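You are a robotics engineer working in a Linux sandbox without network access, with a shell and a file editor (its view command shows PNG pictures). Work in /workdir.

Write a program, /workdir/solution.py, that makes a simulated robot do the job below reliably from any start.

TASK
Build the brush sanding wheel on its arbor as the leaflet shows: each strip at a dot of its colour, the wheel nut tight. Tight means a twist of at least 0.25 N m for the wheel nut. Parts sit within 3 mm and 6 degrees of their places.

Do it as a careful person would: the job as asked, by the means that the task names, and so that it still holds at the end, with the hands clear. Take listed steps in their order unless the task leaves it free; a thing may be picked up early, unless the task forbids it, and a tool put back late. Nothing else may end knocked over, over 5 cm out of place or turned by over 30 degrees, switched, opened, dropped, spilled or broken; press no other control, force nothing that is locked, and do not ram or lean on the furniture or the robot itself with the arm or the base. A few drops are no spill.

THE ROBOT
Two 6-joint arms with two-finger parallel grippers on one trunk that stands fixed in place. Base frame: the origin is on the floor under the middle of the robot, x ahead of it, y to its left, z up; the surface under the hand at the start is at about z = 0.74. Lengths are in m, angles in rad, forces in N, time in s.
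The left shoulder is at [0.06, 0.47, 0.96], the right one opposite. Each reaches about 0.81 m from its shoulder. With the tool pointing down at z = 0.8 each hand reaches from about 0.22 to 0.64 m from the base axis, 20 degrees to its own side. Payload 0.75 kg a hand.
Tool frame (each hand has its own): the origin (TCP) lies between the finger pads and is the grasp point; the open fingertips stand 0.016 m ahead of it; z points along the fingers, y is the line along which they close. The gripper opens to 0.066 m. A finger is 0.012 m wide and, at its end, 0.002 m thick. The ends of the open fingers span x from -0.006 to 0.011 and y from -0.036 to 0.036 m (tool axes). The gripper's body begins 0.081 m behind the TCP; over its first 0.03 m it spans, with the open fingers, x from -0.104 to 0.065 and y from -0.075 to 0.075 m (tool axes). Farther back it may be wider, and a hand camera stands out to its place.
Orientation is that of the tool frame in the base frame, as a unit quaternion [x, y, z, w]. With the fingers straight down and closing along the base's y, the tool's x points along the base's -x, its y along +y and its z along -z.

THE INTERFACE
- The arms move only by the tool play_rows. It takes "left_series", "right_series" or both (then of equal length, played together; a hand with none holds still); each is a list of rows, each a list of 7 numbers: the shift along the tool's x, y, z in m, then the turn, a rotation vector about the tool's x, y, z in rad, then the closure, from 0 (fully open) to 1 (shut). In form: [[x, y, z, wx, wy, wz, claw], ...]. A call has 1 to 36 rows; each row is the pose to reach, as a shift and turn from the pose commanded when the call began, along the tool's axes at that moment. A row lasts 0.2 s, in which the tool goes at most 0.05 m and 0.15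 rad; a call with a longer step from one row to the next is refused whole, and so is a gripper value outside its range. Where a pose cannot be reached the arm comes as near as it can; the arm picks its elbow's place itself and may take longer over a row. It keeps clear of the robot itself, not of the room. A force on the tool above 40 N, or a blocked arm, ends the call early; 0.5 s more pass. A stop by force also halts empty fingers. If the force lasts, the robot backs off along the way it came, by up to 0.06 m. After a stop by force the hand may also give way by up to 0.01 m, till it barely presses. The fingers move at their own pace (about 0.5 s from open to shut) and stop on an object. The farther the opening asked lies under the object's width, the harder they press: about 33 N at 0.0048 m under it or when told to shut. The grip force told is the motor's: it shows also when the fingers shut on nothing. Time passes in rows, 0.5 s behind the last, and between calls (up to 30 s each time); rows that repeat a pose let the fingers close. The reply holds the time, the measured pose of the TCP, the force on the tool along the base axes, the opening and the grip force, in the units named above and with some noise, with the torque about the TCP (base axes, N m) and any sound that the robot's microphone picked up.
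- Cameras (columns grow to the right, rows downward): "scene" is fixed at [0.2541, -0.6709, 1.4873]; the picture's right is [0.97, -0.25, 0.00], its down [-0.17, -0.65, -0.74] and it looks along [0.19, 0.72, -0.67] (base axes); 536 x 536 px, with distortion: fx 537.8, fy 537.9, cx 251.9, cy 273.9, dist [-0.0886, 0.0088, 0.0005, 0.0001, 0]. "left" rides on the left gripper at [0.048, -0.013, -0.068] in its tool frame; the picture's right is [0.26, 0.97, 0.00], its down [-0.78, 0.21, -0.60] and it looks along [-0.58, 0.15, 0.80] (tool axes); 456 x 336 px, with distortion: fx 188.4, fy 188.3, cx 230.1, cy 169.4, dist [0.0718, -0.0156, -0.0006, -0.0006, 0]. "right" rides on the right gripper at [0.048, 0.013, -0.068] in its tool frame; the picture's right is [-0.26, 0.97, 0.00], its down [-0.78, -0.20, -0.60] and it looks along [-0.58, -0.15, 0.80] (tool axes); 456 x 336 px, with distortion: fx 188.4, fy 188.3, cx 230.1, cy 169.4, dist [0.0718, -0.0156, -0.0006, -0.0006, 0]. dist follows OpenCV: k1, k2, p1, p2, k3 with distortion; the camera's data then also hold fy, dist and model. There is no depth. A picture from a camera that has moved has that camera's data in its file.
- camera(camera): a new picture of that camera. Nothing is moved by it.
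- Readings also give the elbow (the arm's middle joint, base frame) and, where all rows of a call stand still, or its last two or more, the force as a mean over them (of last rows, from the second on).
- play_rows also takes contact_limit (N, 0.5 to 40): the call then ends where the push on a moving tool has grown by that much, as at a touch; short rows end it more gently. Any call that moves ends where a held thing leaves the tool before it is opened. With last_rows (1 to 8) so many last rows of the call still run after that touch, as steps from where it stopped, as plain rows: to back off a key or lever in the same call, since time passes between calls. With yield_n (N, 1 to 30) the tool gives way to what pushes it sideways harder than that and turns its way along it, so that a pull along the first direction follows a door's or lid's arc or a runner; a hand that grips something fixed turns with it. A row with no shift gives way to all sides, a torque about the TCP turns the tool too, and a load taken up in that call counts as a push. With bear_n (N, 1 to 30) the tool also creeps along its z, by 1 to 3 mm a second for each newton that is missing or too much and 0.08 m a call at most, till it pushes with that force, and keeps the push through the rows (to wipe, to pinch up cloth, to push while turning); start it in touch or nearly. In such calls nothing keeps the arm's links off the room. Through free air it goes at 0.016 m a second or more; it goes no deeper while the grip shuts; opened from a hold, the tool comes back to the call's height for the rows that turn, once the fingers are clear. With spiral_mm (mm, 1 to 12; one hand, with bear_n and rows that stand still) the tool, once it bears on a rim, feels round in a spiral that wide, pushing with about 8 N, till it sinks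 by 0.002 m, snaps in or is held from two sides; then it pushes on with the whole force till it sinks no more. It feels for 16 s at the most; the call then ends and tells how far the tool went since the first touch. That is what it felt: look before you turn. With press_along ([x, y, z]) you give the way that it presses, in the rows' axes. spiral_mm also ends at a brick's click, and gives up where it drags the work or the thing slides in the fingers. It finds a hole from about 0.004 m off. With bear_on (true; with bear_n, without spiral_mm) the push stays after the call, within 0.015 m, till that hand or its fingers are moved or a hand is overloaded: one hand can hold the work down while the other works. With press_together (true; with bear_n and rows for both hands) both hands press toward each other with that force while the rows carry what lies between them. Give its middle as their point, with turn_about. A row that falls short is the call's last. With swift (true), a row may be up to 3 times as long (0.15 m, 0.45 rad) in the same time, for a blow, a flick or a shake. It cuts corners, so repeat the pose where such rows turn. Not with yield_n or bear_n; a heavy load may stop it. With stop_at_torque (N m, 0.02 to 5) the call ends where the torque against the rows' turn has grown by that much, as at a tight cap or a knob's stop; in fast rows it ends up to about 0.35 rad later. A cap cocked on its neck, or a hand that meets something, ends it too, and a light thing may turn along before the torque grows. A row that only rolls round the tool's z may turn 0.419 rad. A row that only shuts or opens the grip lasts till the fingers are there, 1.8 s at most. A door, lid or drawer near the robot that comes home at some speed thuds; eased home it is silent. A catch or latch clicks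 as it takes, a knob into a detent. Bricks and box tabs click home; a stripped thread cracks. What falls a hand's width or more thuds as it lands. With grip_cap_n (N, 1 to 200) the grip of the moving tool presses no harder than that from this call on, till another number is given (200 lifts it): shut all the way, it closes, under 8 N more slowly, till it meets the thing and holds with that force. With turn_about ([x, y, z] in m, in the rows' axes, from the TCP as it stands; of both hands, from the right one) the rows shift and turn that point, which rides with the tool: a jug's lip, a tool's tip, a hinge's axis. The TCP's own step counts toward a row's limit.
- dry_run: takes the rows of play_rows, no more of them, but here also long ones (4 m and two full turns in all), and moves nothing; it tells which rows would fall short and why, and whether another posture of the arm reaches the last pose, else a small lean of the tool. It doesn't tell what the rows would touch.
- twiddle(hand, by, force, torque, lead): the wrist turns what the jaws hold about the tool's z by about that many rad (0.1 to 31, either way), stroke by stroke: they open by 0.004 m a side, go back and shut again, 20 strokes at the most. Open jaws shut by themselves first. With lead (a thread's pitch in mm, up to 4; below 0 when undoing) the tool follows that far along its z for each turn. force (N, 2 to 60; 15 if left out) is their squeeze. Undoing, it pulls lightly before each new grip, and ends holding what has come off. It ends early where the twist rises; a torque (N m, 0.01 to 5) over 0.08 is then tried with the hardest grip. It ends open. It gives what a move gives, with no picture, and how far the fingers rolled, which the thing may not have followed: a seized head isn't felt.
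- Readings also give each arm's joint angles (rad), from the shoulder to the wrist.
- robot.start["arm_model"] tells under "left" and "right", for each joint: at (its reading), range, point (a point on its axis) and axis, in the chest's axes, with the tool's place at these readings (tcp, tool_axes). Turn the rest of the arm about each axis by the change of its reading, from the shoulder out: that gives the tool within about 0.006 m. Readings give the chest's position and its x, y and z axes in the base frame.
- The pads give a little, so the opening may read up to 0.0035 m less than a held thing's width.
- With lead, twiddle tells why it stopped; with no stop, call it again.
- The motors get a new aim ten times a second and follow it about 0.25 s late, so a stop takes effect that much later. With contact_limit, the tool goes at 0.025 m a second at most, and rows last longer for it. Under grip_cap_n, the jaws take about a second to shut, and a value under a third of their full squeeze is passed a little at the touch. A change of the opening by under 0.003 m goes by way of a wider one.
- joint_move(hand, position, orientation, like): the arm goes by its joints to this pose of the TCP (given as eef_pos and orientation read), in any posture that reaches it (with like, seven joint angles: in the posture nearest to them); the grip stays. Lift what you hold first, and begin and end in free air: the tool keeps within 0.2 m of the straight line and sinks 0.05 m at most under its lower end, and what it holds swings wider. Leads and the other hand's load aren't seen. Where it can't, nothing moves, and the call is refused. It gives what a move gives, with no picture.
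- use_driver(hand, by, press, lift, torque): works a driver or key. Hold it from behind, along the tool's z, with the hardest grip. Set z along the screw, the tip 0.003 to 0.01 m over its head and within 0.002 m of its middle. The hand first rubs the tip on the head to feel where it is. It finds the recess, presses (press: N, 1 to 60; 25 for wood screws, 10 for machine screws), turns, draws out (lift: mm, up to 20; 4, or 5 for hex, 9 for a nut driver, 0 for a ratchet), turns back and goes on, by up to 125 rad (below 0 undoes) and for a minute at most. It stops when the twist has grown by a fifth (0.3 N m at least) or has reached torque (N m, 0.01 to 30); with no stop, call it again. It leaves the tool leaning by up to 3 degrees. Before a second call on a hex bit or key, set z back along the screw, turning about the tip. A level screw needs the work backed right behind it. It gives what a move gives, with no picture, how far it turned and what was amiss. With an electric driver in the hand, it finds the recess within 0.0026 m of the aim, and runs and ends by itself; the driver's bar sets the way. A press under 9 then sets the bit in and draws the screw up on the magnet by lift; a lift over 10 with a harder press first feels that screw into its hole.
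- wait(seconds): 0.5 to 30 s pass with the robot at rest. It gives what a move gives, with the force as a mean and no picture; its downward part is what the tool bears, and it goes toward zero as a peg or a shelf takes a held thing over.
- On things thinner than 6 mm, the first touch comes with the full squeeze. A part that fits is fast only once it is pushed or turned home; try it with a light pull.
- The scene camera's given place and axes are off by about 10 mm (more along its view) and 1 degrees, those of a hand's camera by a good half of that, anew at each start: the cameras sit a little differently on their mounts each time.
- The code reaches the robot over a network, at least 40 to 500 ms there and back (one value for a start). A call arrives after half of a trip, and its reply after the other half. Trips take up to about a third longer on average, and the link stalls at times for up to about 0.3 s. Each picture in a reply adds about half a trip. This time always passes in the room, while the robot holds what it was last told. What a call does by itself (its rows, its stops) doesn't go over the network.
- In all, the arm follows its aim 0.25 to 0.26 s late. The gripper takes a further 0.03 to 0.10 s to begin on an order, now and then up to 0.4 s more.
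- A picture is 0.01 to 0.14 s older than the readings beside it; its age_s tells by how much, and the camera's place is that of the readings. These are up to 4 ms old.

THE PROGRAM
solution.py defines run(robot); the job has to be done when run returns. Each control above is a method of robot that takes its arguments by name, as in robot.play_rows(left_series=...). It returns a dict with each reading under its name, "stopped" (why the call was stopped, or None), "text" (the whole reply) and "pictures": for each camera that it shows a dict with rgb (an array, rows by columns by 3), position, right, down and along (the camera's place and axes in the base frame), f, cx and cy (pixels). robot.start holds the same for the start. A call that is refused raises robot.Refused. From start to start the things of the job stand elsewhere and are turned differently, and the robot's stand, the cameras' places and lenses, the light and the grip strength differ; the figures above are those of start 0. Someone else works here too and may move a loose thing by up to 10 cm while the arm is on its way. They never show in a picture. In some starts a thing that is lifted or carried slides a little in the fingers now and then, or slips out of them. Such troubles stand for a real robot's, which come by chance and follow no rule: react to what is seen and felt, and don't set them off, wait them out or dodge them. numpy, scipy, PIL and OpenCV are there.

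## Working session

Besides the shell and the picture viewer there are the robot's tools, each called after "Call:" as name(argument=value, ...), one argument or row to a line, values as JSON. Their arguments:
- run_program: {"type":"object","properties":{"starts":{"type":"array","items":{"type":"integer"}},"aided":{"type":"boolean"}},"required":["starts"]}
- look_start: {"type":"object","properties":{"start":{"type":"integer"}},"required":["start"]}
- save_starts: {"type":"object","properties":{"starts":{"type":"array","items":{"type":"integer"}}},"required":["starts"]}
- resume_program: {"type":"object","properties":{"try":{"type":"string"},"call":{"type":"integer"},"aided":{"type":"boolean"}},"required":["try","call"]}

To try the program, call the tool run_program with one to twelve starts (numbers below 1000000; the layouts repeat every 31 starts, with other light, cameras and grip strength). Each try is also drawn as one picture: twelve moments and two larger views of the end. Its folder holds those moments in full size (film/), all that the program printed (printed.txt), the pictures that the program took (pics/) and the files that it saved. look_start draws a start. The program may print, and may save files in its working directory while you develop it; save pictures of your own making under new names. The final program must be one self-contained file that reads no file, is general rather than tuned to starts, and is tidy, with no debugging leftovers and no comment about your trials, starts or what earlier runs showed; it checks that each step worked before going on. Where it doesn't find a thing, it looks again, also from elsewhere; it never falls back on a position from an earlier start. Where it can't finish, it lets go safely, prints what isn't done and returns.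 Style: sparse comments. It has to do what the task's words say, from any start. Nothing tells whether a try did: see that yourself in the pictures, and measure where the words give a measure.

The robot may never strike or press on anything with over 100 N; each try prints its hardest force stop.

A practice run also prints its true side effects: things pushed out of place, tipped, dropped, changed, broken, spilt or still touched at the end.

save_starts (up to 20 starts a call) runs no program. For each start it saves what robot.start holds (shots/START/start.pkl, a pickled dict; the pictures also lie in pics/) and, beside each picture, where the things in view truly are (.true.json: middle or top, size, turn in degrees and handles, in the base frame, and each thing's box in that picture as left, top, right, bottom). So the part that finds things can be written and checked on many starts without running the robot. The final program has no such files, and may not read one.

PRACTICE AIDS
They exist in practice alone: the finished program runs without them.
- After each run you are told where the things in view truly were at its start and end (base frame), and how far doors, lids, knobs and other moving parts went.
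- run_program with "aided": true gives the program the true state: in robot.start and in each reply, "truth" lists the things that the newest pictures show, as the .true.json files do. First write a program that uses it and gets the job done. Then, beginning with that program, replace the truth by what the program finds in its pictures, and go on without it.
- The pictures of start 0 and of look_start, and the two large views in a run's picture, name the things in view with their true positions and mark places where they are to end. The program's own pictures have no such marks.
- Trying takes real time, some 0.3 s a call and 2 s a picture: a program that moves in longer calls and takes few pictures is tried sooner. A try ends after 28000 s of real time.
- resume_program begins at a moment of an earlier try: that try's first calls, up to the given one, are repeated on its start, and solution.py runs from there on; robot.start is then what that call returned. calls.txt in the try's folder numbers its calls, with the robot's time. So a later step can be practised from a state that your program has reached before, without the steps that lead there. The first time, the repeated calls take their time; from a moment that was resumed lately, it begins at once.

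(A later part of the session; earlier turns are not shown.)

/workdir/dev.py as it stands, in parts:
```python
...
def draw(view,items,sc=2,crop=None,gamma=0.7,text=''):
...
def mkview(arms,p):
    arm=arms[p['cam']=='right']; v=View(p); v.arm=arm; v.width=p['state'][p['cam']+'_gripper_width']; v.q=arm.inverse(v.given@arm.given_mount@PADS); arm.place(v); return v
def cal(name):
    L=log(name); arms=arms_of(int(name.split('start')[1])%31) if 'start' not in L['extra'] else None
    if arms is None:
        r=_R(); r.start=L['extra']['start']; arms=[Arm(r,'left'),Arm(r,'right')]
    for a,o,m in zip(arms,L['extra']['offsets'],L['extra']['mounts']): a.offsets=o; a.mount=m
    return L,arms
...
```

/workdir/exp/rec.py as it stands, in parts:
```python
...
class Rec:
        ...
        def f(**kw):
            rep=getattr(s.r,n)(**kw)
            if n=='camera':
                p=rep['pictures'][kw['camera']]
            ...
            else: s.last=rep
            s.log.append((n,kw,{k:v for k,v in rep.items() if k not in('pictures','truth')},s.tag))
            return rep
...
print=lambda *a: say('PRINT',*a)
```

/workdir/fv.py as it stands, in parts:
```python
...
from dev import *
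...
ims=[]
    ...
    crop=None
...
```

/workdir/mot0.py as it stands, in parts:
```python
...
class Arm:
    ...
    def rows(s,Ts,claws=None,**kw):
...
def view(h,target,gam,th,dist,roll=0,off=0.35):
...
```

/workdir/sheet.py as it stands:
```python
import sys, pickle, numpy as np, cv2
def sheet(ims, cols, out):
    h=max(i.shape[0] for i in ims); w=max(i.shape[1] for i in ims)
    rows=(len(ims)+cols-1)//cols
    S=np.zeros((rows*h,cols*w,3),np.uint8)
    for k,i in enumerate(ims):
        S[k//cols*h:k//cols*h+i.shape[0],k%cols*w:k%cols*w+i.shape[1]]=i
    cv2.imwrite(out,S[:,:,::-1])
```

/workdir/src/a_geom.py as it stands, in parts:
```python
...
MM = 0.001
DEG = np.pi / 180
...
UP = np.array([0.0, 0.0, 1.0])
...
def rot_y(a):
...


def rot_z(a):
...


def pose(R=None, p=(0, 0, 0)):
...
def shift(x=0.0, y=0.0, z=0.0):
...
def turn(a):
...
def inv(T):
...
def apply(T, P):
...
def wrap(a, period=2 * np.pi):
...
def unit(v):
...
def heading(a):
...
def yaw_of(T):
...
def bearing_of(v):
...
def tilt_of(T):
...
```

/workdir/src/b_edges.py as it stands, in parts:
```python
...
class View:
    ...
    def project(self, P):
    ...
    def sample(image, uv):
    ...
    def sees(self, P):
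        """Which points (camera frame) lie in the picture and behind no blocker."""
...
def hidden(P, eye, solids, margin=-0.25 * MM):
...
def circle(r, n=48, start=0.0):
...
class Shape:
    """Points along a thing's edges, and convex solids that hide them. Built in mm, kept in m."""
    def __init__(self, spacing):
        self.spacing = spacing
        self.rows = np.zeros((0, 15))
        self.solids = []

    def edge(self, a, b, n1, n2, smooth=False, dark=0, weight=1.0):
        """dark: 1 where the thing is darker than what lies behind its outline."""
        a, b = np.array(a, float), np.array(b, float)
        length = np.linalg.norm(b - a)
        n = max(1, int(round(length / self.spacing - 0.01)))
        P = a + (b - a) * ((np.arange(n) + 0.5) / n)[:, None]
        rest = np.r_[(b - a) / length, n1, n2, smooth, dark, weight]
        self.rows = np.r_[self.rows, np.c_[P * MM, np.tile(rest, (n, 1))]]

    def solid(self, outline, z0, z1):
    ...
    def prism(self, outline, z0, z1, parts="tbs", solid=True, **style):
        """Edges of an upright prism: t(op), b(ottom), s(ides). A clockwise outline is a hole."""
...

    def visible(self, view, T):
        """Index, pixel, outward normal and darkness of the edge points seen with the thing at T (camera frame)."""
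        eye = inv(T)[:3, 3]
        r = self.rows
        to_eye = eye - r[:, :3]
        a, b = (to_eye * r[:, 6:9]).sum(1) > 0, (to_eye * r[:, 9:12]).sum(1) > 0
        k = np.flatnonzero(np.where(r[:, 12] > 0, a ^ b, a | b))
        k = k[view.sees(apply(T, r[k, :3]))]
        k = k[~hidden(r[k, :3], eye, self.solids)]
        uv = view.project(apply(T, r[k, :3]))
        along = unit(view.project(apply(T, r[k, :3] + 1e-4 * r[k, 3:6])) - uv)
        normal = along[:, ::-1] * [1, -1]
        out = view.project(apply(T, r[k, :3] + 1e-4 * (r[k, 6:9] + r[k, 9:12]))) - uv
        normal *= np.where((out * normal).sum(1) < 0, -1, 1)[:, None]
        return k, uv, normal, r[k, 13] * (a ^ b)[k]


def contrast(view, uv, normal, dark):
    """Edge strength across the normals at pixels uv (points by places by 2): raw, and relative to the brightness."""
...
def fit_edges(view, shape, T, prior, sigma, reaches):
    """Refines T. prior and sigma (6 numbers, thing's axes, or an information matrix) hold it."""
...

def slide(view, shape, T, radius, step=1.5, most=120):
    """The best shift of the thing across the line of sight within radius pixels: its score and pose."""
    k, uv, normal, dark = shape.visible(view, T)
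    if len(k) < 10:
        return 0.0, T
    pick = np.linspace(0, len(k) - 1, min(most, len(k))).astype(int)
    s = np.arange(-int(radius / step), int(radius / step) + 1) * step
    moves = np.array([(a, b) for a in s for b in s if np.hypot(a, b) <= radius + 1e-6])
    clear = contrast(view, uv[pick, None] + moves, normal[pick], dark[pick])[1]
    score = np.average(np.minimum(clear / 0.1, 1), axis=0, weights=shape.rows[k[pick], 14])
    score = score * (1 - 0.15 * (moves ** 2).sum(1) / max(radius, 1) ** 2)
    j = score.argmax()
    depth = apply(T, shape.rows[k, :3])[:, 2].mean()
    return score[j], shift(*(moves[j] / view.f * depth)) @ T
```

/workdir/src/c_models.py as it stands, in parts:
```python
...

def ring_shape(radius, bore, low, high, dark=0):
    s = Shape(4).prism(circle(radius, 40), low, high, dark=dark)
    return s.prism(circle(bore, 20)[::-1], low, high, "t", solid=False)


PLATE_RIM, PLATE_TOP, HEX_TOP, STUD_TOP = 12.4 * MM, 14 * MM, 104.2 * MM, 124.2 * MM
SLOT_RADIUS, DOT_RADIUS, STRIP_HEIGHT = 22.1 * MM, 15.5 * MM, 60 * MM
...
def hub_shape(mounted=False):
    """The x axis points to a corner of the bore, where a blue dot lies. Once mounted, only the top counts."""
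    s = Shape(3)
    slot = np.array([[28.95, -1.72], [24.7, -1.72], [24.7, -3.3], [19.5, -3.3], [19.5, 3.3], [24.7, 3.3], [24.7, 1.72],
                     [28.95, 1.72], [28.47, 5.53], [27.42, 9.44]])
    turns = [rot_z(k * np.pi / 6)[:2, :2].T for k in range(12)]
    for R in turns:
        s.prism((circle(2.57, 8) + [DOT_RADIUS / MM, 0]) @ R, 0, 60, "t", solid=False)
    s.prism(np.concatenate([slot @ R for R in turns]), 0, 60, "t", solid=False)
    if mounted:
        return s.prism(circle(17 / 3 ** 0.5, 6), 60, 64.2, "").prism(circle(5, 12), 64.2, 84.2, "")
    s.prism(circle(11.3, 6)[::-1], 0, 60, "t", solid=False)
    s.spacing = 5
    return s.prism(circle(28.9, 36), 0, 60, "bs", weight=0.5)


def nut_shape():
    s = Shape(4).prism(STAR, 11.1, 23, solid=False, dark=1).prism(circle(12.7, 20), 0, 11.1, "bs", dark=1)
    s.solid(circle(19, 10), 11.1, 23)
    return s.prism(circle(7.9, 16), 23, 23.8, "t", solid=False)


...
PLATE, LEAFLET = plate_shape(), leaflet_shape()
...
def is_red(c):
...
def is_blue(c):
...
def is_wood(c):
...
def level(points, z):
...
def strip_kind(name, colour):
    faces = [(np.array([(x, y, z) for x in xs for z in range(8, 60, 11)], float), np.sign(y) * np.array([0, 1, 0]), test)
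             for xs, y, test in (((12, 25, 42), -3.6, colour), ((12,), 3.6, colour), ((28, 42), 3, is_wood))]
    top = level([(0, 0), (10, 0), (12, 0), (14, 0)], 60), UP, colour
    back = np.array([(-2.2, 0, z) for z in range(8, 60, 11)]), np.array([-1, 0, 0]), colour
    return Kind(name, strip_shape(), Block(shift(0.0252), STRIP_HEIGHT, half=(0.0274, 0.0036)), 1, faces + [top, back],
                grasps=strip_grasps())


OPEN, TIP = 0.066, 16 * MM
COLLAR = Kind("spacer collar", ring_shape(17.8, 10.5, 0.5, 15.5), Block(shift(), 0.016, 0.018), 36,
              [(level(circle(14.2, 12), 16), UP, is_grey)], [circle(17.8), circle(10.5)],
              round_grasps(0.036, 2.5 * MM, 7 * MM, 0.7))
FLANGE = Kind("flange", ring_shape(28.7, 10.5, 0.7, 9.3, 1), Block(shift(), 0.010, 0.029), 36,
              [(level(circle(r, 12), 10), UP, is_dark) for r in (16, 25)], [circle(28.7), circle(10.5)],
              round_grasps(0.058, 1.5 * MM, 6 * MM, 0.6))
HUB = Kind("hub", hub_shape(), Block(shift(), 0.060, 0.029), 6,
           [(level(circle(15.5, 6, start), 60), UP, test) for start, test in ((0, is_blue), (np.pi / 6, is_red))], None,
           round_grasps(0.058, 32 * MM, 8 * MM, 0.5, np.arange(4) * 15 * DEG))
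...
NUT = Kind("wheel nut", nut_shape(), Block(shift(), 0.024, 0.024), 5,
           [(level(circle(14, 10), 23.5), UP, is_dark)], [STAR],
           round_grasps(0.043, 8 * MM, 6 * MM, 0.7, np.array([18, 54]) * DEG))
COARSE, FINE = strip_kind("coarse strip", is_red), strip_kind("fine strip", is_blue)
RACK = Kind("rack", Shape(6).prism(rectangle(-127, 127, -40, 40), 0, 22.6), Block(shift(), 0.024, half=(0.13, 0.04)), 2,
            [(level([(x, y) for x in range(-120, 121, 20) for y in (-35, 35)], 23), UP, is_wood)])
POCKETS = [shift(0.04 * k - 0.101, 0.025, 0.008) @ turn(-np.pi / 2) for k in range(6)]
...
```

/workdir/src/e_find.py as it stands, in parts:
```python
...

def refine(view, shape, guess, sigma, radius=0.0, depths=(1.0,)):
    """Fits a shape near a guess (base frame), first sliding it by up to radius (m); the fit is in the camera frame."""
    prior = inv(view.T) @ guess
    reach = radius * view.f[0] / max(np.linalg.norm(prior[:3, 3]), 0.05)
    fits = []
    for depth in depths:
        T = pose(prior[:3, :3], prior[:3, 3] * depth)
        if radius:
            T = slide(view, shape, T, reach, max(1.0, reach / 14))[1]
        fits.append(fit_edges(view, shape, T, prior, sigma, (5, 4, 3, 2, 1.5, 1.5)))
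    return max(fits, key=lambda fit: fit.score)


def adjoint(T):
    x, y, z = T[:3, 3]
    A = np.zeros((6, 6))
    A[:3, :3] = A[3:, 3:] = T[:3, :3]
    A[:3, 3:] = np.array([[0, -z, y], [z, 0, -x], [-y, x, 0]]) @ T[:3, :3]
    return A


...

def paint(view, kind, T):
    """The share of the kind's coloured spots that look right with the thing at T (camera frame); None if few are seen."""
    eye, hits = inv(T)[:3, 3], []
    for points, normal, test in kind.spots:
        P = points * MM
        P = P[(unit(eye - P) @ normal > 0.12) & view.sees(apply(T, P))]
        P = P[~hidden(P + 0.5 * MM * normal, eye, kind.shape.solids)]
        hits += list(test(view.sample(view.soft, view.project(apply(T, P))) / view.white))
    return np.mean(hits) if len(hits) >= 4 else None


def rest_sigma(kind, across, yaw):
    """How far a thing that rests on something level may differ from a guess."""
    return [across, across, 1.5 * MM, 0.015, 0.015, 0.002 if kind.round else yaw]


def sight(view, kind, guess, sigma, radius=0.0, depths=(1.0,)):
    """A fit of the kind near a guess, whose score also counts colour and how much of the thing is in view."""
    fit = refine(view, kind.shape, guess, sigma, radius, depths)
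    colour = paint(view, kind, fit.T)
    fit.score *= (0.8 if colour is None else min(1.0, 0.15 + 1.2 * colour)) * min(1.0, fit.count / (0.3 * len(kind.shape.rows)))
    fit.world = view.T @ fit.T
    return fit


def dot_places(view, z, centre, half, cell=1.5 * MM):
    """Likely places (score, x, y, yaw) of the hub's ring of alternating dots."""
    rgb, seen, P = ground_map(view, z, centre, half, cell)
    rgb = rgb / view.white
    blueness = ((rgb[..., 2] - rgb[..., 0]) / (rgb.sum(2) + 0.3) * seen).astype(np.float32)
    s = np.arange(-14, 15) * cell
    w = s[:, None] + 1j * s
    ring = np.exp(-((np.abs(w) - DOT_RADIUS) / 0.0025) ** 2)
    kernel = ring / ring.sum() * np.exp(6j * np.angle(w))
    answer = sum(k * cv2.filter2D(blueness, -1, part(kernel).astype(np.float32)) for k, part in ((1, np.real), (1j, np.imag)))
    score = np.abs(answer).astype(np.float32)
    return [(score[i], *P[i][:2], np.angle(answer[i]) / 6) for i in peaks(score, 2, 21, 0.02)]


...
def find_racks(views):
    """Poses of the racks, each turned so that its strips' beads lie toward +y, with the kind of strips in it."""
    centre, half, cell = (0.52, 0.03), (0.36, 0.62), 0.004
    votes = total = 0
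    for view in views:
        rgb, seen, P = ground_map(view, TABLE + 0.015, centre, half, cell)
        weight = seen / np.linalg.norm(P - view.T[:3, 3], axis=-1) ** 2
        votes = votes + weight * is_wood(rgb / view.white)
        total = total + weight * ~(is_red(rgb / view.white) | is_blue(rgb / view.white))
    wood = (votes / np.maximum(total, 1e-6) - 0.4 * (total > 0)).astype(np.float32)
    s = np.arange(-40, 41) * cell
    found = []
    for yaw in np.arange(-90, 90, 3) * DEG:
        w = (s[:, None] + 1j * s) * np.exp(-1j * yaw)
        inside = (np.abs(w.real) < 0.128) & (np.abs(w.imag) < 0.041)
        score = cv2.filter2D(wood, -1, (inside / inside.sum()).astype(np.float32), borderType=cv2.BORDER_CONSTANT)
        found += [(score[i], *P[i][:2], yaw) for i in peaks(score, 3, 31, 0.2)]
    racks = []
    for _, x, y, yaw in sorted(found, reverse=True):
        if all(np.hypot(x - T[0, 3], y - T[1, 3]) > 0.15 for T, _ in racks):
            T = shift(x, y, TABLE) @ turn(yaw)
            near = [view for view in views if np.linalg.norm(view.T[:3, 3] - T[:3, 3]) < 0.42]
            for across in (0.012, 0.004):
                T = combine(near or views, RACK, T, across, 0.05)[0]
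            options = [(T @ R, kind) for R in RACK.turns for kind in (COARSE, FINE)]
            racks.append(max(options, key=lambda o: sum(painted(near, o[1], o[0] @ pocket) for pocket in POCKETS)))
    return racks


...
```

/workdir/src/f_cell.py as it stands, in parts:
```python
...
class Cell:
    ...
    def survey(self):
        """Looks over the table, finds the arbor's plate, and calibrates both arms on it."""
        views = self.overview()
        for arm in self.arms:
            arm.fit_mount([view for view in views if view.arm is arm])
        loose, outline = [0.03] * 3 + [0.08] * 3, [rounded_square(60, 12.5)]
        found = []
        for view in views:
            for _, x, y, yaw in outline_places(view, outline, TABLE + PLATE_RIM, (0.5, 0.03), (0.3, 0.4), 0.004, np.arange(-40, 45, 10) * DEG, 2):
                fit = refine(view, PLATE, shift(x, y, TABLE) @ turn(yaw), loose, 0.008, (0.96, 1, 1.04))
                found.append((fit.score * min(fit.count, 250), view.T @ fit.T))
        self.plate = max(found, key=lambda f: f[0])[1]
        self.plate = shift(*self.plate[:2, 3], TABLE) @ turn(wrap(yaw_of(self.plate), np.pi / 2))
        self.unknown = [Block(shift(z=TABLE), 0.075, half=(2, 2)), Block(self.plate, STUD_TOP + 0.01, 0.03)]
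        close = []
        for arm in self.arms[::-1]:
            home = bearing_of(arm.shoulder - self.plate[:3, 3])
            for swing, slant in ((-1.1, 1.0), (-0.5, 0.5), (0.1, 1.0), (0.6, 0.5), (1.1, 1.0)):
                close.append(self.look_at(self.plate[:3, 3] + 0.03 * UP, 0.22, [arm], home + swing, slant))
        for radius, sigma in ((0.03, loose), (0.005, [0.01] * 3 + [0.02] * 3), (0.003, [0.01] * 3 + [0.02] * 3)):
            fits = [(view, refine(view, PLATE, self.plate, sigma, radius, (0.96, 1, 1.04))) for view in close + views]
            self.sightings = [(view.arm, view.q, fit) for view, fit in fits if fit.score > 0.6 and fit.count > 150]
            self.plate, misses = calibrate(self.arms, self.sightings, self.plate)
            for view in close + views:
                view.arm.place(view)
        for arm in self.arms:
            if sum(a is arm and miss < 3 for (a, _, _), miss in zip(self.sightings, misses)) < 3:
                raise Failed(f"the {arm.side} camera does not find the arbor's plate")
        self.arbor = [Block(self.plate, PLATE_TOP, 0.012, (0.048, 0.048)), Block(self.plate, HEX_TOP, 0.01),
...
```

```bash
cd /workdir && python3 - <<'E'
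import re
p='src/c_models.py'; s=open(p).read()
old=s[s.index('def ring_shape'):s.index('PLATE_RIM, PLATE_TOP')]
new='''def ring_shape(radius, bore, height, chamfer, dark=0):
    profile = np.array([(bore, 0), (radius - chamfer, 0), (radius, chamfer), (radius, height - chamfer),
                        (radius - chamfer, height), (bore, height), (bore, 0)])
    normals = unit(np.diff(profile, axis=0))[:, ::-1] * [1, -1]
    s = Shape(9)
    for i, (r, z) in enumerate(profile[1:-1]):
        n = 40 if r > bore else 20
        for a in np.arange(n) * 2 * np.pi / n:
            ends = [r / np.cos(np.pi / n) * heading(a + side * np.pi / n) + z * UP for side in (-1, 1)]
            s.edge(*ends, *(out * heading(a) + up * UP for out, up in normals[i:i + 2]), smooth=i < 3, dark=dark)
    s.spacing = 3
    s.solid(circle(radius - chamfer - 0.3, 24), 0.3, height - 0.3)
    return s.prism(circle(radius, 72), chamfer, height - chamfer, "s", solid=False, dark=dark)


'''
s=s.replace(old,new)
s=s.replace('ring_shape(17.8, 10.5, 0.5, 15.5)','ring_shape(18, 11.15, 16, 0.5)').replace('ring_shape(28.7, 10.5, 0.7, 9.3, 1)','ring_shape(28.95, 11.2, 10, 0.7, 1)')
open(p,'w').write(s)
p='src/e_find.py'; s=open(p).read()
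s=s.replace('''        weight = seen / np.linalg.norm(P - view.T[:3, 3], axis=-1) ** 2
        votes = votes + weight * is_wood(rgb / view.white)
        total = total + weight * ~(is_red(rgb / view.white) | is_blue(rgb / view.white))
''','''        rgb = rgb / view.white
        weight = (seen & ~is_red(rgb) & ~is_blue(rgb)) / np.linalg.norm(P - view.T[:3, 3], axis=-1) ** 2
        votes, total = votes + weight * is_wood(rgb), total + weight
''')
open(p,'w').write(s)
E
cat > rk.py <<'E'
from dev import *
TP={13:(0.575,0.132),23:(0.575,0.032)}
for K in (COLLAR,FLANGE): print(len(K.shape.rows))
for s in (0,1,2,3,4,5,13,23):
    L,arms=cal(f'018_start{s}'); plate=L['extra']['plate']; tp=np.r_[TP.get(s,(0.525,0.032)),0.74]
    views=[mkview(arms,p) for p in L['pics'][:24]]
    t0=time.time(); racks=find_racks(views); dt=time.time()-t0
    tr=L['extra']['start']['truth']; tr=tr['things'] if isinstance(tr,dict) else tr
    for T,kind in racks:
        E=[]
        for pk in POCKETS:
            W=T@pk; c=apply(W,kind.middle)-plate[:3,3]+tp
            t=min([t for t in tr if kind.name.split()[0] in t['name']] or [None],key=lambda t:t and np.linalg.norm(t['centre']-c))
            if t and np.linalg.norm(t['centre']-c)<0.03: E.append(np.r_[(T[:3,:3].T@(c-t['centre']))[:2]*1000,wrap(yaw_of(W)-t['yaw']*DEG)/DEG])
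        print(s,kind.name,(T[:2,3]*1000).round(),len(E),np.mean(E,0).round(1) if E else None,np.abs(E).max(0).round(1) if E else None,'%.1fs'%dt)
E
python3 rk.py; grep -n "see#.*strip" runs/018_start0/out.txt | tail -4; grep -n -B12 "not where" runs/018_start0/out.txt | cut -c1-150 | head -16
```

```text
540
396
0 coarse strip [539. 356.] 6 [ 0.5  1.7 -0. ] [1.  1.9 0. ] 1.3s
0 fine strip [ 406. -281.] 6 [-2.8  0.6  0.6] [3.2 1.1 0.6] 1.3s
1 coarse strip [523. 372.] 6 [-1.6  1.6 -0.4] [2.  2.  0.4] 1.1s
1 fine strip [ 557. -299.] 6 [-3.8  0.8  0.1] [4.3 1.2 0.1] 1.1s
2 coarse strip [472. 326.] 6 [-0.3  2.  -0.4] [1.  2.9 0.4] 1.2s
2 fine strip [ 603. -283.] 6 [-2.7 -0.4 -0.2] [3.3 1.8 0.2] 1.2s
3 coarse strip [407. 230.] 6 [-2.9  1.3  0.2] [3.3 1.8 0.2] 1.4s
3 fine strip [ 607. -303.] 6 [ 3.9  1.9 -0.1] [4.3 2.6 0.1] 1.4s
4 coarse strip [431. 306.] 6 [-2.2  1.4 -0.1] [2.2 2.  0.1] 1.5s
4 fine strip [ 461. -231.] 6 [-2.9  0.8  0.2] [3.3 1.2 0.2] 1.5s
5 coarse strip [567. 367.] 6 [-1.3  0.7  0.2] [1.4 1.1 0.2] 1.3s
5 fine strip [ 475. -310.] 6 [-8.3 -0.8 -1. ] [8.7 1.7 1. ] 1.3s
13 coarse strip [599. 481.] 6 [ 0.2  2.2 -0.1] [0.5 2.6 0.1] 1.2s
13 fine strip [ 470. -194.] 6 [-1.4  0.3 -0.5] [1.8 0.6 0.5] 1.2s
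23 coarse strip [571. 306.] 6 [-7.1  0.3  0.2] [7.4 1.2 0.2] 1.4s
23 fine strip [ 511. -300.] 6 [ 1.4 -0.9  0.9] [1.8 2.4 0.9] 1.4s
331:   see#71 coarse strip 0.70 259 [ 2.   2.6 -0.5 -3.6 20.5  7.1]
334:   see#72 coarse strip 0.80 243 [-0.5 -0.2 -0.5  4.1 10.4 -3.9]
337:   see#73 coarse strip 0.78 244 [ 0.   0.1  0.   1.3 -0.  -2.9]
361:   see#75 fine strip 0.50 288 [ -4.8   9.6  -1.1 -14.4  21.5 -33.1]
350-  >is_caught left [506.8 41.7 814.4 150] @329 t837
351-   = True
352- >slot_state coarse strip hub @333 t844
353-  see#74 wheel 0.94 231 [ 0.1  0.4 -0.7  6.3 -2.8 -2.9]
354-  = (True False)
355-== checkpoint c9 call 334 t 844.0
356->attempt fine strip . . @334 t844
357- >slot_in fine strip hub 4 @334 t844
358-  >route fine strip . 0.07 @334 t844
359-   = (3.596 right g(-90,10) [0.0 0.0 0.0 0] [344.8 -80.0 740.0 0] None)
360-  >pick right fine strip g(-90,10) [0.0 0.0 0.0 0] @334 t844
361-   see#75 fine strip 0.50 288 [ -4.8   9.6  -1.1 -14.4  21.5 -33.1]
362:   ! Lost the fine strip is not where it was
363:  ! Lost the fine strip is not where it was
364:PRINT Trying again: the fine strip is not where it was.
```

```bash
cd /workdir && python3 fv.py 018_start0 2 1 75:60,0,400,220; grep -h -A1 ">pick.*strip" runs/018_start[034]/out.txt | grep -v '^--' | awk '/pick/{g=$2" "$3" "$5} /see/{print g,$4,$5,$6,$7,$8,$9}' | head -50
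```

```text
left coarse g(-90,45) 0.69 259 [ 0.6 -0.5 -0.7
left coarse g(89,35) 0.64 399 [ 2.1 -1.3 -1.4
left coarse g(89,25) 0.78 399 [ 1.6 0.3 -1.4
left coarse g(-90,20) 0.64 260 [ 0.7 -0.4 -0.2
right coarse g(-90,40) 0.93 400 [ 0.6 1.1 -0.2
left coarse g(-90,25) 0.69 260 [ 1.5 0.6 -0.5
left coarse g(-90,35) 0.70 259 [ 2. 2.6 -0.5
right fine g(-90,10) 0.50 288 [ -4.8 9.6 -1.1
left coarse g(89,30) 0.61 305 [ -5.1 3.4 -1.6
left coarse g(89,30) 0.61 313 [ -3.9 4.2 -1.9
left coarse g(-90,30) 0.65 259 [ -1.4 4.2 -1.5
left coarse g(-90,35) 0.67 259 [ -0.4 4.3 -1.4
left coarse g(-90,45) 0.69 258 [ 1.1 4.7 -1.4
left coarse g(-90,30) 0.69 259 [ 2.3 4.5 -1.3
right coarse g(-90,40) 0.93 312 [ 1.7 1.7 -1.4
right fine g(-90,15) 0.68 399 [ 0.6 3.8 5.9
left fine g(-90,30) 0.87 259 [ 1.6 -4.5 -1.1
right fine g(-90,20) 0.71 399 [-0.1 0.7 0.1 5.9
left fine g(89,35) 0.93 305 [-1.1 0.7 -1.4 -0.4
right fine g(-90,25) 0.74 399 [ -0.8 1.8 -0.
left fine g(89,50) 0.91 353 [-1.4 0.3 -1.2 -1.6
right fine g(-90,25) 0.72 400 [-1.4 1.5 0.2 6.5
left fine g(89,30) 0.93 305 [-1.5 0.2 -1.3 0.6
right fine g(-90,30) 0.69 400 [-1.7 2.2 0.2 7.1
left fine g(-90,30) 0.89 259 [-0.6 -0.9 -1.3 0.6
right fine g(-90,35) 0.69 400 [-2. 2.2 0.4 3.5
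left coarse g(-90,40) 0.58 259 [-0.1 2.3 -1.5 20.9
left coarse g(89,30) 0.77 399 [ 2.4 0.2 -1.1
left coarse g(-90,45) 0.70 258 [ 0.6 -0.3 -0.9
left coarse g(89,35) 0.57 399 [ 2.2 -0.1 -0.9
left coarse g(-90,15) 0.62 260 [ 0.1 -1.2 -0.5
right coarse g(-90,40) 0.93 306 [-0.8 1.9 -0.8 -3.
left coarse g(-90,25) 0.66 259 [-0.1 -1.7 -0.4 -8.4
right fine g(-90,10) 0.70 288 [ 0.2 1.2 -0.6
left fine g(89,35) 0.92 398 [ 0.2 -1.2 -0.8
```

View /workdir/v/a.png

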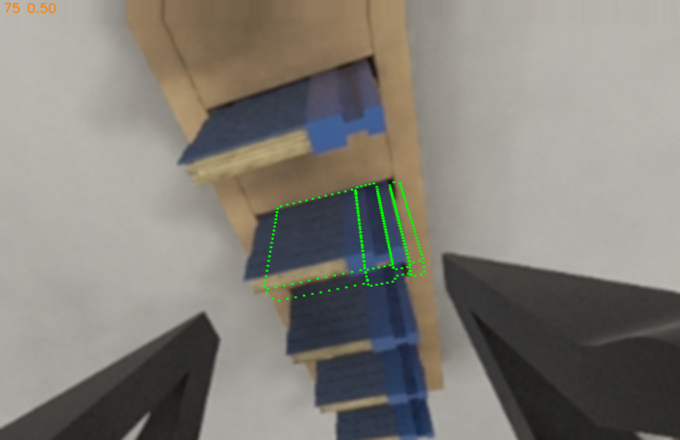

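```bash
cd /workdir && python3 - <<'E'
p='src/b_edges.py'; s=open(p).read()
old=s[s.index('    def visible(self, view, T):'):s.index('        uv = view.project(apply(T, r[k, :3]))\n        along')]
new='''    def facing(self, T):
        """The edge points that face the camera with the thing at T (camera frame), and which lie on an outline."""
        r = self.rows
        to_eye = inv(T)[:3, 3] - r[:, :3]
        a, b = (to_eye * r[:, 6:9]).sum(1) > 0, (to_eye * r[:, 9:12]).sum(1) > 0
        return np.flatnonzero(np.where(r[:, 12] > 0, a ^ b, a | b)), a ^ b

    def visible(self, view, T):
        """Index, pixel, outward normal and darkness of the edge points that are seen."""
        r, (k, outline) = self.rows, self.facing(T)
        k = k[view.sees(apply(T, r[k, :3]))]
        k = k[~hidden(r[k, :3], inv(T)[:3, 3], self.solids)]
'''
s=s.replace(old,new).replace('r[k, 13] * (a ^ b)[k]','r[k, 13] * outline[k]')
old=s[s.index('def slide('):]
new='''def slide(view, shape, T, radius, count, most=120):
    """The best few shifts of the thing across the line of sight within radius pixels, as poses."""
    k, uv, normal, dark = shape.visible(view, T)
    if len(k) < 10:
        return []
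    pick = np.linspace(0, len(k) - 1, min(most, len(k))).astype(int)
    step = max(1.0, radius / 14)
    s = np.arange(-int(radius / step), int(radius / step) + 1) * step
    moves = np.array([(a, b) for a in s for b in s if np.hypot(a, b) <= radius + 1e-6])
    clear = contrast(view, uv[pick, None] + moves, normal[pick], dark[pick])[1]
    score = np.average(np.minimum(clear / 0.1, 1), axis=0, weights=shape.rows[k[pick], 14])
    score = score * (1 - 0.15 * (moves ** 2).sum(1) / max(radius, 1) ** 2)
    depth, best = apply(T, shape.rows[k, :3])[:, 2].mean(), []
    while len(best) < count and score.max() > 0:
        move = moves[score.argmax()]
        score[np.linalg.norm(moves - move, axis=1) < 4] = 0
        best.append(shift(*(move / view.f * depth)) @ T)
    return best
'''
s=s.replace(old,new)
open(p,'w').write(s)

p='src/e_find.py'; s=open(p).read()
old=s[s.index('def refine('):s.index('def adjoint')]
new='''def refine(view, shape, guess, sigma, radius=0.0, depths=(1.0,), count=1):
    """Fits of a shape near a guess (base frame), first slid by up to radius (m); camera frame, the best first."""
    prior = inv(view.T) @ guess
    reach = radius * view.f[0] / max(np.linalg.norm(prior[:3, 3]), 0.05)
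    starts = [pose(prior[:3, :3], prior[:3, 3] * depth) for depth in depths]
    if radius:
        starts = [T for start in starts for T in slide(view, shape, start, reach, count)] or starts
    return sorted((fit_edges(view, shape, T, prior, sigma, (5, 4, 3, 2, 1.5, 1.5)) for T in starts), key=lambda fit: -fit.score)


'''
s=s.replace(old,new)
old=s[s.index('def paint('):s.index('def rest_sigma')]
new='''def paint(view, kind, T):
    """The share of the kind's coloured spots that look right with the thing at T (camera frame); None if few are seen."""
    eye, shares, counts = inv(T)[:3, 3], [], []
    for points, normal, test in kind.spots:
        P = points * MM
        P = P[(unit(eye - P) @ normal > 0.12) & view.sees(apply(T, P))]
        P = P[~hidden(P + 0.5 * MM * normal, eye, kind.shape.solids)]
        hits = test(view.sample(view.soft, view.project(apply(T, P))) / view.white)
        shares.append(hits.sum() / max(len(hits), 1))
        counts.append(min(len(hits), 5))
    return np.average(shares, weights=counts) if sum(counts) >= 4 else None


'''
s=s.replace(old,new)
old=s[s.index('def sight('):s.index('def dot_places')]
new='''def sight(view, kind, guess, sigma, radius=0.0, depths=(1.0,), count=1):
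    """A fit of the kind near a guess, whose score also counts colour and how much of the thing is in view."""
    fits = refine(view, kind.shape, guess, sigma, radius, depths, count)
    for fit in fits:
        colour = paint(view, kind, fit.T)
        fit.score *= 0.8 if colour is None else min(1.0, 0.15 + 1.1 * colour)
        fit.score *= min(1.0, fit.count / (0.3 * len(kind.shape.facing(fit.T)[0]) + 10))
        fit.world = view.T @ fit.T
    return max(fits, key=lambda fit: fit.score)


'''
s=s.replace(old,new)
open(p,'w').write(s)

p='src/f_cell.py'; s=open(p).read()
s=s.replace('0.008, (0.96, 1, 1.04))\n','0.008, (0.96, 1, 1.04))[0]\n').replace('radius, (0.96, 1, 1.04))) for','radius, (0.96, 1, 1.04))[0]) for')
open(p,'w').write(s)
p='src/c_models.py'; s=open(p).read()
s=s.replace('''    back = np.array([(-2.2''','''    tips = level([(x, 0.5) for x in range(22, 47, 6)], 59), UP, is_wood
    back = np.array([(-2.2''').replace('faces + [top, back]','faces + [top, tips, back]')
open(p,'w').write(s)
E
cat > pk.py <<'E'
from dev import *
TP={13:(0.575,0.132),23:(0.575,0.032)}
KN={k.name:k for k in (COLLAR,FLANGE,HUB,NUT,COARSE,FINE)}
def truths(p):
    tr=p['truth']; return tr['things'] if isinstance(tr,dict) else tr
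def kind_of(t): return next((k for n,k in KN.items() if n.split()[0] in t['name']),None)
def cases(tags=('pick',)):
  for s in (0,1,2,3,4,5,13,23):
    L,arms=cal(f'018_start{s}'); plate=L['extra']['plate']; off=plate[:3,3]-np.r_[TP.get(s,(0.525,0.032)),0.74]; done=set()
    racks=find_racks([mkview(arms,p) for p in L['pics'][:24]])
    W=lambda t:shift(*(t['centre']+off))@turn(t['yaw']*DEG)@shift(*-kind_of(t).middle)
    for n,k,g,T,sc in L['extra']['fits']:
        p=L['pics'][n]
        if p['tag'] not in tags or n in done or k not in KN: continue
        done.add(n); v=mkview(arms,p); K=KN[k]; G=v.T@g
        t=min([t for t in truths(p) if kind_of(t) is K] or [None],key=lambda t:t and np.linalg.norm(t['centre']+off-apply(G,K.middle)))
        if t is None or np.linalg.norm(t['centre']+off-apply(G,K.middle))>0.02: continue
        others=[(W(o)@shift(*np.random.randn(2)*0.002),kind_of(o)) for o in truths(p) if o is not t and kind_of(o) and np.linalg.norm(np.array(o['centre'])-t['centre'])<0.13]+[(T,RACK) for T,_ in racks]
        true=W(t)
        if K in(HUB,NUT) or K.round: true=shift(*true[:3,3])@turn(yaw_of(G))
        yield s,n,v,K,true,others
if __name__=='__main__':
  np.random.seed(0); R={}
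  for s,n,v,K,true,others in cases():
    base=list(v.blockers)
    for d in range(4):
        g=true@shift(*np.random.randn(2)*0.004)@turn(0 if K.round else np.random.randn()*0.03)
        for name,bl,cnt,dep in (('plain',0,1,(1,)),('block',1,1,(1,)),('block3',1,3,(1,)),('block3d',1,2,(0.96,1.04))):
            v.blockers=base+([(inv(v.T)@T,k.shape.solids) for T,k in others] if bl else [])
            t0=time.time(); f=sight(v,K,g,rest_sigma(K,0.008,0.12),0.014,dep,cnt)
            e=(apply(f.world,K.middle+UP*0.02*(K in(COARSE,FINE)))-apply(true,K.middle+UP*0.02*(K in(COARSE,FINE))))@true[:3,:3]*1000
            R.setdefault((K.name,name),[]).append((*e,f.score,time.time()-t0,s,n))
  for k in sorted(R):
    a=np.array(R[k]); bad=np.hypot(a[:,0],a[:,1])>3.5
    print(k,len(a),'bad',bad.sum(),a[bad,3].round(2)[:6],'sd',a[~bad,:3].std(0).round(1),'score %.2f min %.2f'%(a[~bad,3].mean(),a[~bad,3].min()),'t %.2f'%a[:,4].mean(),set(map(tuple,a[bad,5:].astype(int).tolist())) if 'k3' in k[1] else '')
E
time python3 pk.py
```

```text
('coarse strip', 'block') 92 bad 2 [0.49 0.77] sd [0.9 1.1 0.6] score 0.88 min 0.77 t 0.03 
('coarse strip', 'block3') 92 bad 1 [0.49] sd [1.  1.1 0.6] score 0.88 min 0.77 t 0.06 {(4, 35)}
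('coarse strip', 'block3d') 92 bad 1 [0.49] sd [0.9 1.1 0.6] score 0.88 min 0.77 t 0.09 {(4, 35)}
('coarse strip', 'plain') 92 bad 3 [0.34 0.35 0.66] sd [0.9 1.1 0.8] score 0.70 min 0.33 t 0.02 
('fine strip', 'block') 56 bad 24 [0.88 0.88 0.88 0.88 0.88 0.87] sd [0.4 0.8 0.6] score 0.89 min 0.72 t 0.03 
('fine strip', 'block3') 56 bad 24 [0.88 0.88 0.88 0.88 0.88 0.87] sd [0.4 0.8 0.2] score 0.90 min 0.87 t 0.07 {(3, 77), (3, 83), (3, 89), (3, 102), (3, 70), (3, 95)}
('fine strip', 'block3d') 56 bad 24 [0.88 0.88 0.88 0.88 0.88 0.87] sd [0.4 0.8 0.2] score 0.90 min 0.87 t 0.10 {(3, 77), (3, 83), (3, 89), (3, 102), (3, 70), (3, 95)}
('fine strip', 'plain') 56 bad 24 [0.73 0.59 0.48 0.58 0.44 0.58] sd [0.4 1.  1.5] score 0.85 min 0.60 t 0.02 
('flange', 'block') 68 bad 1 [0.37] sd [0.6 0.6 0.2] score 0.67 min 0.46 t 0.02 
('flange', 'block3') 68 bad 0 [] sd [0.5 0.5 0.2] score 0.68 min 0.46 t 0.04 set()
('flange', 'block3d') 68 bad 0 [] sd [0.5 0.5 0.2] score 0.68 min 0.46 t 0.06 set()
('flange', 'plain') 68 bad 1 [0.37] sd [0.6 0.6 0.2] score 0.67 min 0.46 t 0.01 
('hub', 'block') 32 bad 0 [] sd [1.  0.8 0.5] score 0.86 min 0.77 t 0.02 
('hub', 'block3') 32 bad 0 [] sd [1.  0.8 0.5] score 0.86 min 0.77 t 0.04 set()
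('hub', 'block3d') 32 bad 0 [] sd [1.  0.8 0.5] score 0.86 min 0.78 t 0.06 set()
('hub', 'plain') 32 bad 0 [] sd [1.  0.8 0.5] score 0.86 min 0.77 t 0.02 
('spacer collar', 'block') 44 bad 0 [] sd [1.  0.8 0.4] score 0.79 min 0.68 t 0.01 
('spacer collar', 'block3') 44 bad 0 [] sd [1.  0.8 0.4] score 0.79 min 0.68 t 0.03 set()
('spacer collar', 'block3d') 44 bad 0 [] sd [1.  0.8 0.4] score 0.79 min 0.68 t 0.04 set()
('spacer collar', 'plain') 44 bad 0 [] sd [1.  0.8 0.4] score 0.79 min 0.68 t 0.01 
real	1m3.037s
user	1m2.867s
sys	0m0.312s
```

```bash
cd /workdir && cat > ih.py <<'E'
from pk import *
def hold_fit(view,kind,held,edge_on):
    sigma = np.array([0.004] * 3 + [0.05, 0.05, 0.002 if kind.round else 0.05]) * (0.25 if edge_on else 1)
    best = sight(view, kind, view.tool @ held, sigma, 0.002 if edge_on else 0.004, count=2); first=best.score
    to_beat = best.score + 0.08
    for swing in () if edge_on or best.score > 0.75 else (0, -0.1, 0.1, -0.2, 0.2, -0.3, 0.3, -0.45, 0.45):
        guess = view.tool @ pose(rot_y(swing), (0, 0, 0.009)) @ shift(z=-0.009) @ held
        fit = sight(view, kind, guess, sigma, 0.008, (0.96, 1.04))
        if fit.score > max(best.score, to_beat):
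            best = fit
    return first,best
ims=[]
for s in (0,1,2,3,4,5,13,23):
    L,arms=cal(f'018_start{s}'); plate=L['extra']['plate']; off=plate[:3,3]-np.r_[TP.get(s,(0.525,0.032)),0.74]; done=set()
    for n,k,g,T,sc in L['extra']['fits']:
        p=L['pics'][n]
        if p['tag']!='check_hold' or n in done or k not in KN or 'strip' in k: continue
        done.add(n); v=mkview(arms,p); K=KN[k]; G=v.T@g
        t=min([t for t in truths(p) if kind_of(t) is K] or [None],key=lambda t:t and np.linalg.norm(t['centre']+off-apply(G,K.middle)))
        v.blockers.append((inv(v.T)@plate,PLATE.solids))
        first,f=hold_fit(v,K,inv(v.tool)@G,False)
        e=(apply(f.world,K.middle)-t['centre']-off)@rot_z(bearing_of(-v.tool[:3,2]))*1000 if t else None
        print(s,n,k[:4],'%.2f %.2f'%(first,f.score),'paint',paint(v,K,f.T) and round(paint(v,K,f.T),2),e.round(1) if t else '','tilt %.0f'%(tilt_of(f.world)/DEG),t and t['tilt'])
        if f.score<0.55 and len(ims)<8: ims.append(draw(v,[(K.shape,f.T)],1,(100,20,420,260),text=f'{s} {n}'))
sheet(ims,4,'v/a.png')
E
time python3 ih.py
```

```text
0 25 spac 0.75 0.75 paint 1.0 [ 0.3 -0.6 -0.4] tilt 1 1
0 28 flan 0.71 0.71 paint 0.62 [-0.4 -0.4 -1.4] tilt 0 0
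0 36 flan 0.84 0.84 paint 0.79 [-1.  -0.  -1.6] tilt 0 0
0 44 flan 0.76 0.76 paint 0.71 [-0.9 -0.2 -1.4] tilt 1 0
0 47 hub 0.90 0.90 paint 0.75 [-0.1 -0.  -0.2] tilt 1 0
1 25 spac 0.83 0.83 paint 1.0 [ 0.4  0.1 -1. ] tilt 0 0
1 26 spac 0.32 0.66 paint None [4.6 2.  1.1] tilt 18 15
1 27 spac 0.35 0.59 paint None [-1.9 -0.2 -0.9] tilt 11 13
1 35 spac 0.87 0.87 paint 1.0 [ 0.2  0.1 -0.5] tilt 0 0
1 36 spac 0.32 0.57 paint None [ 0.3 -0.5 -1.7] tilt 13 13
1 37 spac 0.45 0.67 paint None [-1.9 -0.4 -1.2] tilt 14 15
1 45 spac 0.89 0.89 paint 1.0 [ 0.6  0.2 -0.9] tilt 0 0
1 48 flan 0.76 0.76 paint 0.88 [-0.1 -0.7 -1.1] tilt 0 0
1 51 hub 0.49 0.60 paint None [ 0.   0.4 -2.9] tilt 12 1
2 25 spac 0.87 0.87 paint 1.0 [ 0.8  0.2 -0.8] tilt 1 1
3 25 spac 0.90 0.90 paint 1.0 [ 0.1  0.4 -0.7] tilt 0 0
3 26 spac 0.40 0.64 paint None [-0.7 -0.1 -1.4] tilt 14 13
3 29 flan 0.79 0.79 paint 0.83 [-1.1 -0.3 -1. ] tilt 0 0
3 37 flan 0.81 0.81 paint 0.83 [-0.6 -0.1 -0.5] tilt 1 1
3 40 hub 0.21 0.41 paint None [ 1.7 -1.8 -4.2] tilt 16 1
3 131 flan 0.09 0.45 paint None [-1.1  0.5 -5.5] tilt 34 1
3 139 flan 0.58 0.58 paint 0.5 [-0.2 -0.2 -1.3] tilt 1 1
3 142 whee 0.54 0.54 paint 0.8  tilt 1 None
4 25 spac 0.82 0.82 paint 1.0 [ 0.  -0.3 -1. ] tilt 1 1
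4 26 spac 0.81 0.81 paint 1.0 [-0.4 -1.2 -0.5] tilt 5 5
4 27 spac 0.63 0.74 paint None [-2.2 -1.6 -2.3] tilt 12 9
4 30 flan 0.52 0.52 paint 0.42 [-0.5 -1.  -0.7] tilt 0 0
4 33 hub 0.13 0.54 paint None [-1.4 -0.7 -3.9] tilt 12 0
5 25 spac 0.82 0.82 paint 1.0 [-0.3 -0.7 -0.8] tilt 1 1
5 28 flan 0.83 0.83 paint 0.96 [-0.8 -0.7 -1.2] tilt 1 0
5 31 hub 0.86 0.86 paint 0.75 [ 1.  -0.1 -0.5] tilt 1 1
13 25 spac 0.89 0.89 paint 1.0 [-0.8 -0.1 -0.4] tilt 1 1
13 28 flan 0.86 0.86 paint 0.83 [ 0.4 -0.7 -0.5] tilt 1 0
13 31 hub 0.68 0.68 paint 0.75 [ 0.3  0.8 -0.4] tilt 0 0
13 33 hub 0.62 0.62 paint 0.5 [ 0.6 -0.7 -0.7] tilt 1 1
23 25 hub 0.86 0.86 paint 0.75 [ 0.2 -1.3 -1.3] tilt 0 0
23 27 spac 0.77 0.77 paint 1.0 [0.4 0.7 0.5] tilt 0 0
23 29 spac 0.80 0.80 paint 1.0 [-0.   0.6 -0.6] tilt 1 1
23 30 spac 0.32 0.65 paint None [-1.4  0.  -2.3] tilt 18 14
23 31 spac 0.55 0.66 paint None [-1.2  0.5 -1.1] tilt 8 8
23 32 spac 0.46 0.68 paint None [-1.4  0.1 -1.1] tilt 13 12
23 33 spac 0.67 0.67 paint None [ 0.9  0.7 -1.8] tilt 6 9
real	0m6.850s
user	0m6.881s
sys	0m0.135s
```

View /workdir/v/a.png

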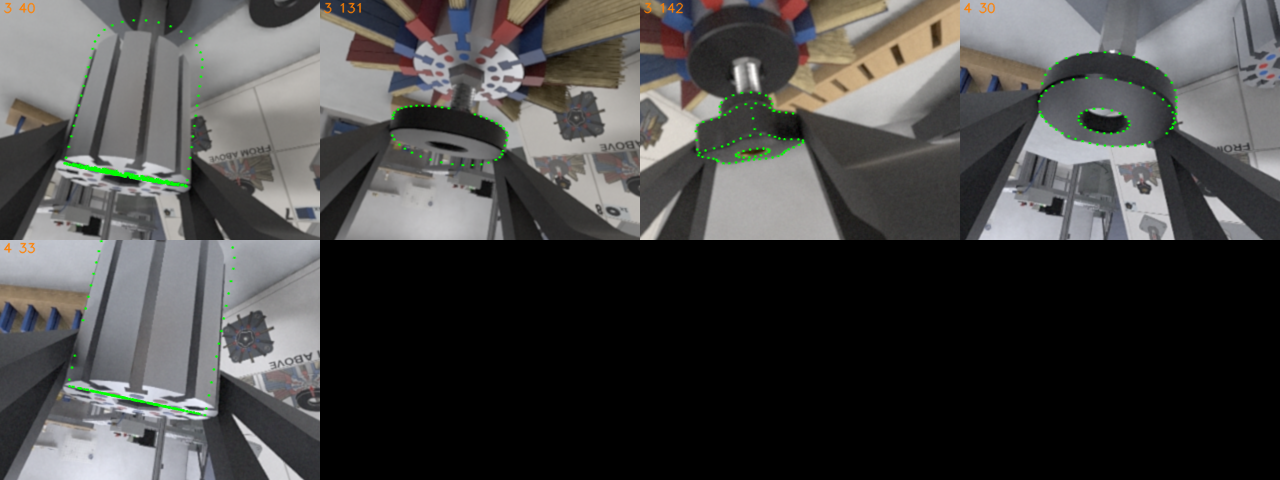

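```bash
cd /workdir && python3 - <<'E'
p='src/b_edges.py'; s=open(p).read()
s=s.replace('np.zeros((0, 15))','np.zeros((0, 16))')
s=s.replace('''smooth=False, dark=0, weight=1.0):
        """dark: 1 where the thing is darker than what lies behind its outline."""''','''smooth=False, dark=0, weight=1.0, inner=False):
        """smooth: seen only as an outline. dark: darker than what lies behind it. inner: a mark on the second face."""''')
s=s.replace('n1, n2, smooth, dark, weight]','n1, n2, smooth, dark, weight, inner]')
s=s.replace('''        to_eye = inv(T)[:3, 3] - r[:, :3]
        a, b = (to_eye * r[:, 6:9]).sum(1) > 0, (to_eye * r[:, 9:12]).sum(1) > 0
        return np.flatnonzero(np.where(r[:, 12] > 0, a ^ b, a | b)), a ^ b
''','''        to_eye = unit(inv(T)[:3, 3] - r[:, :3])
        a, b = (to_eye * r[:, 6:9]).sum(1), (to_eye * r[:, 9:12]).sum(1)
        outline = a * b < 0
        return np.flatnonzero(np.select([r[:, 12] > 0, r[:, 15] > 0], [outline, b > 0.2], np.maximum(a, b) > 0)), outline
''')
open(p,'w').write(s)
p='src/c_models.py'; s=open(p).read()
old=s[s.index('    for R in turns:\n        s.prism((circle(2.57'):s.index('def nut_shape')]
new='''    marks = [(circle(2.57, 8) + [DOT_RADIUS / MM, 0]) @ R for R in turns] + [np.concatenate([slot @ R for R in turns])]
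    for outline in marks + ([] if mounted else [circle(11.3, 6)[::-1]]):
        s.prism(outline, 0, 60, "t", solid=False, inner=True)
    if mounted:
        return s.prism(circle(17 / 3 ** 0.5, 6), 60, 64.2, "").prism(circle(5, 12), 64.2, 84.2, "")
    s.spacing = 6
    for R, side in itertools.product(turns, (-1, 1)):
        foot = np.r_[[28.95, 1.72 * side] @ R, 0]
        s.edge(foot, foot + 60 * UP, np.r_[[0, -side] @ R, 0], unit(foot), inner=True, weight=0.5)
    s.spacing = 4
    return s.prism(circle(28.9, 36), 0, 60, weight=0.6)


'''
s=s.replace(old,new)
s=s.replace('smooth=i < 3, dark=dark)','smooth=i < 3, dark=dark, inner=False)').replace(', inner=False)',')')
open(p,'w').write(s)
p='src/e_find.py'; s=open(p).read()
s=s.replace('''depths=(1.0,), count=1):
    """A fit of the kind''','''depths=(1.0,), count=1, coloured=True):
    """A fit of the kind''').replace('''        colour = paint(view, kind, fit.T)
        fit.score *= 0.8''','''        colour = paint(view, kind, fit.T) if coloured else 1.0
        fit.score *= 0.8''')
open(p,'w').write(s)
E
sed -i 's/count=2); first/count=2,coloured=False); first/; s/(0.96, 1.04))$/(0.96, 1.04),coloured=False)/; s/if f.score<0.55/if (f.score<0.72 or K is HUB and first<0.8)/' ih.py; python3 ih.py | awk '{$6="";$7="";print}'
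```

```text
0 25 spac 0.75 0.75   [ 0.3 -0.6 -0.4] tilt 1 1
0 28 flan 0.85 0.85   [-0.4 -0.4 -1.4] tilt 0 0
0 36 flan 0.84 0.84   [-1. -0. -1.6] tilt 0 0
0 44 flan 0.82 0.82   [-0.9 -0.2 -1.4] tilt 1 0
0 47 hub 0.92 0.92   [-0.2 -0. -0.2] tilt 1 0
1 25 spac 0.83 0.83   [ 0.4 0.1 -1. ] tilt 0 0
1 26 spac 0.32 0.82   [4.6 2. 1.1] tilt 18 15
1 27 spac 0.44 0.73   [-1.9 -0.2 -0.9] tilt 11 13
1 35 spac 0.87 0.87   [ 0.2 0.1 -0.5] tilt 0 0
1 36 spac 0.32 0.71   [ 0.3 -0.5 -1.7] tilt 13 13
1 37 spac 0.56 0.84   [-1.9 -0.4 -1.2] tilt 14 15
1 45 spac 0.89 0.89   [ 0.6 0.2 -0.9] tilt 0 0
1 48 flan 0.76 0.76   [-0.1 -0.7 -1.1] tilt 0 0
1 51 hub 0.79 0.79   [-0.1 -0.7 -0.4] tilt 1 1
2 25 spac 0.87 0.87   [ 0.8 0.2 -0.8] tilt 1 1
3 25 spac 0.90 0.90   [ 0.1 0.4 -0.7] tilt 0 0
3 26 spac 0.50 0.80   [-0.7 -0.1 -1.4] tilt 14 13
3 29 flan 0.79 0.79   [-1.1 -0.3 -1. ] tilt 0 0
3 37 flan 0.81 0.81   [-0.6 -0.1 -0.5] tilt 1 1
3 40 hub 0.86 0.86   [ 0.4 0. -0.2] tilt 1 1
3 131 flan 0.61 0.61   [-0.8 0.5 -0.9] tilt 1 1
3 139 flan 0.84 0.84   [-0.2 -0.2 -1.3] tilt 1 1
3 142 whee 0.54 0.54   tilt 1 None
4 25 spac 0.82 0.82   [ 0. -0.3 -1. ] tilt 1 1
4 26 spac 0.81 0.81   [-0.4 -1.2 -0.5] tilt 5 5
4 27 spac 0.79 0.79   [-1.3 -1.2 -1.2] tilt 9 9
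4 30 flan 0.86 0.86   [-0.5 -1. -0.7] tilt 0 0
4 33 hub 0.96 0.96   [-0.8 -0.6 -1.1] tilt 0 0
5 25 spac 0.82 0.82   [-0.3 -0.7 -0.8] tilt 1 1
5 28 flan 0.83 0.83   [-0.8 -0.7 -1.2] tilt 1 0
5 31 hub 0.86 0.86   [ 0.9 -0.1 -0.5] tilt 1 1
13 25 spac 0.89 0.89   [-0.8 -0.1 -0.4] tilt 1 1
13 28 flan 0.86 0.86   [ 0.4 -0.7 -0.5] tilt 1 0
13 31 hub 0.79 0.79   [ 0.2 0.9 -0.5] tilt 0 0
13 33 hub 0.88 0.88   [ 0.5 -0.7 -0.8] tilt 1 1
23 25 hub 0.88 0.88   [ 0.2 -1.3 -1.3] tilt 0 0
23 27 spac 0.77 0.77   [0.4 0.7 0.5] tilt 0 0
23 29 spac 0.80 0.80   [-0. 0.6 -0.6] tilt 1 1
23 30 spac 0.32 0.82   [-1.4 0. -2.3] tilt 18 14
23 31 spac 0.69 0.82   [-1.2 0.5 -1.1] tilt 8 8
23 32 spac 0.57 0.85   [-1.4 0.1 -1.1] tilt 13 12
23 33 spac 0.84 0.84   [ 0.9 0.7 -1.8] tilt 6 9
```

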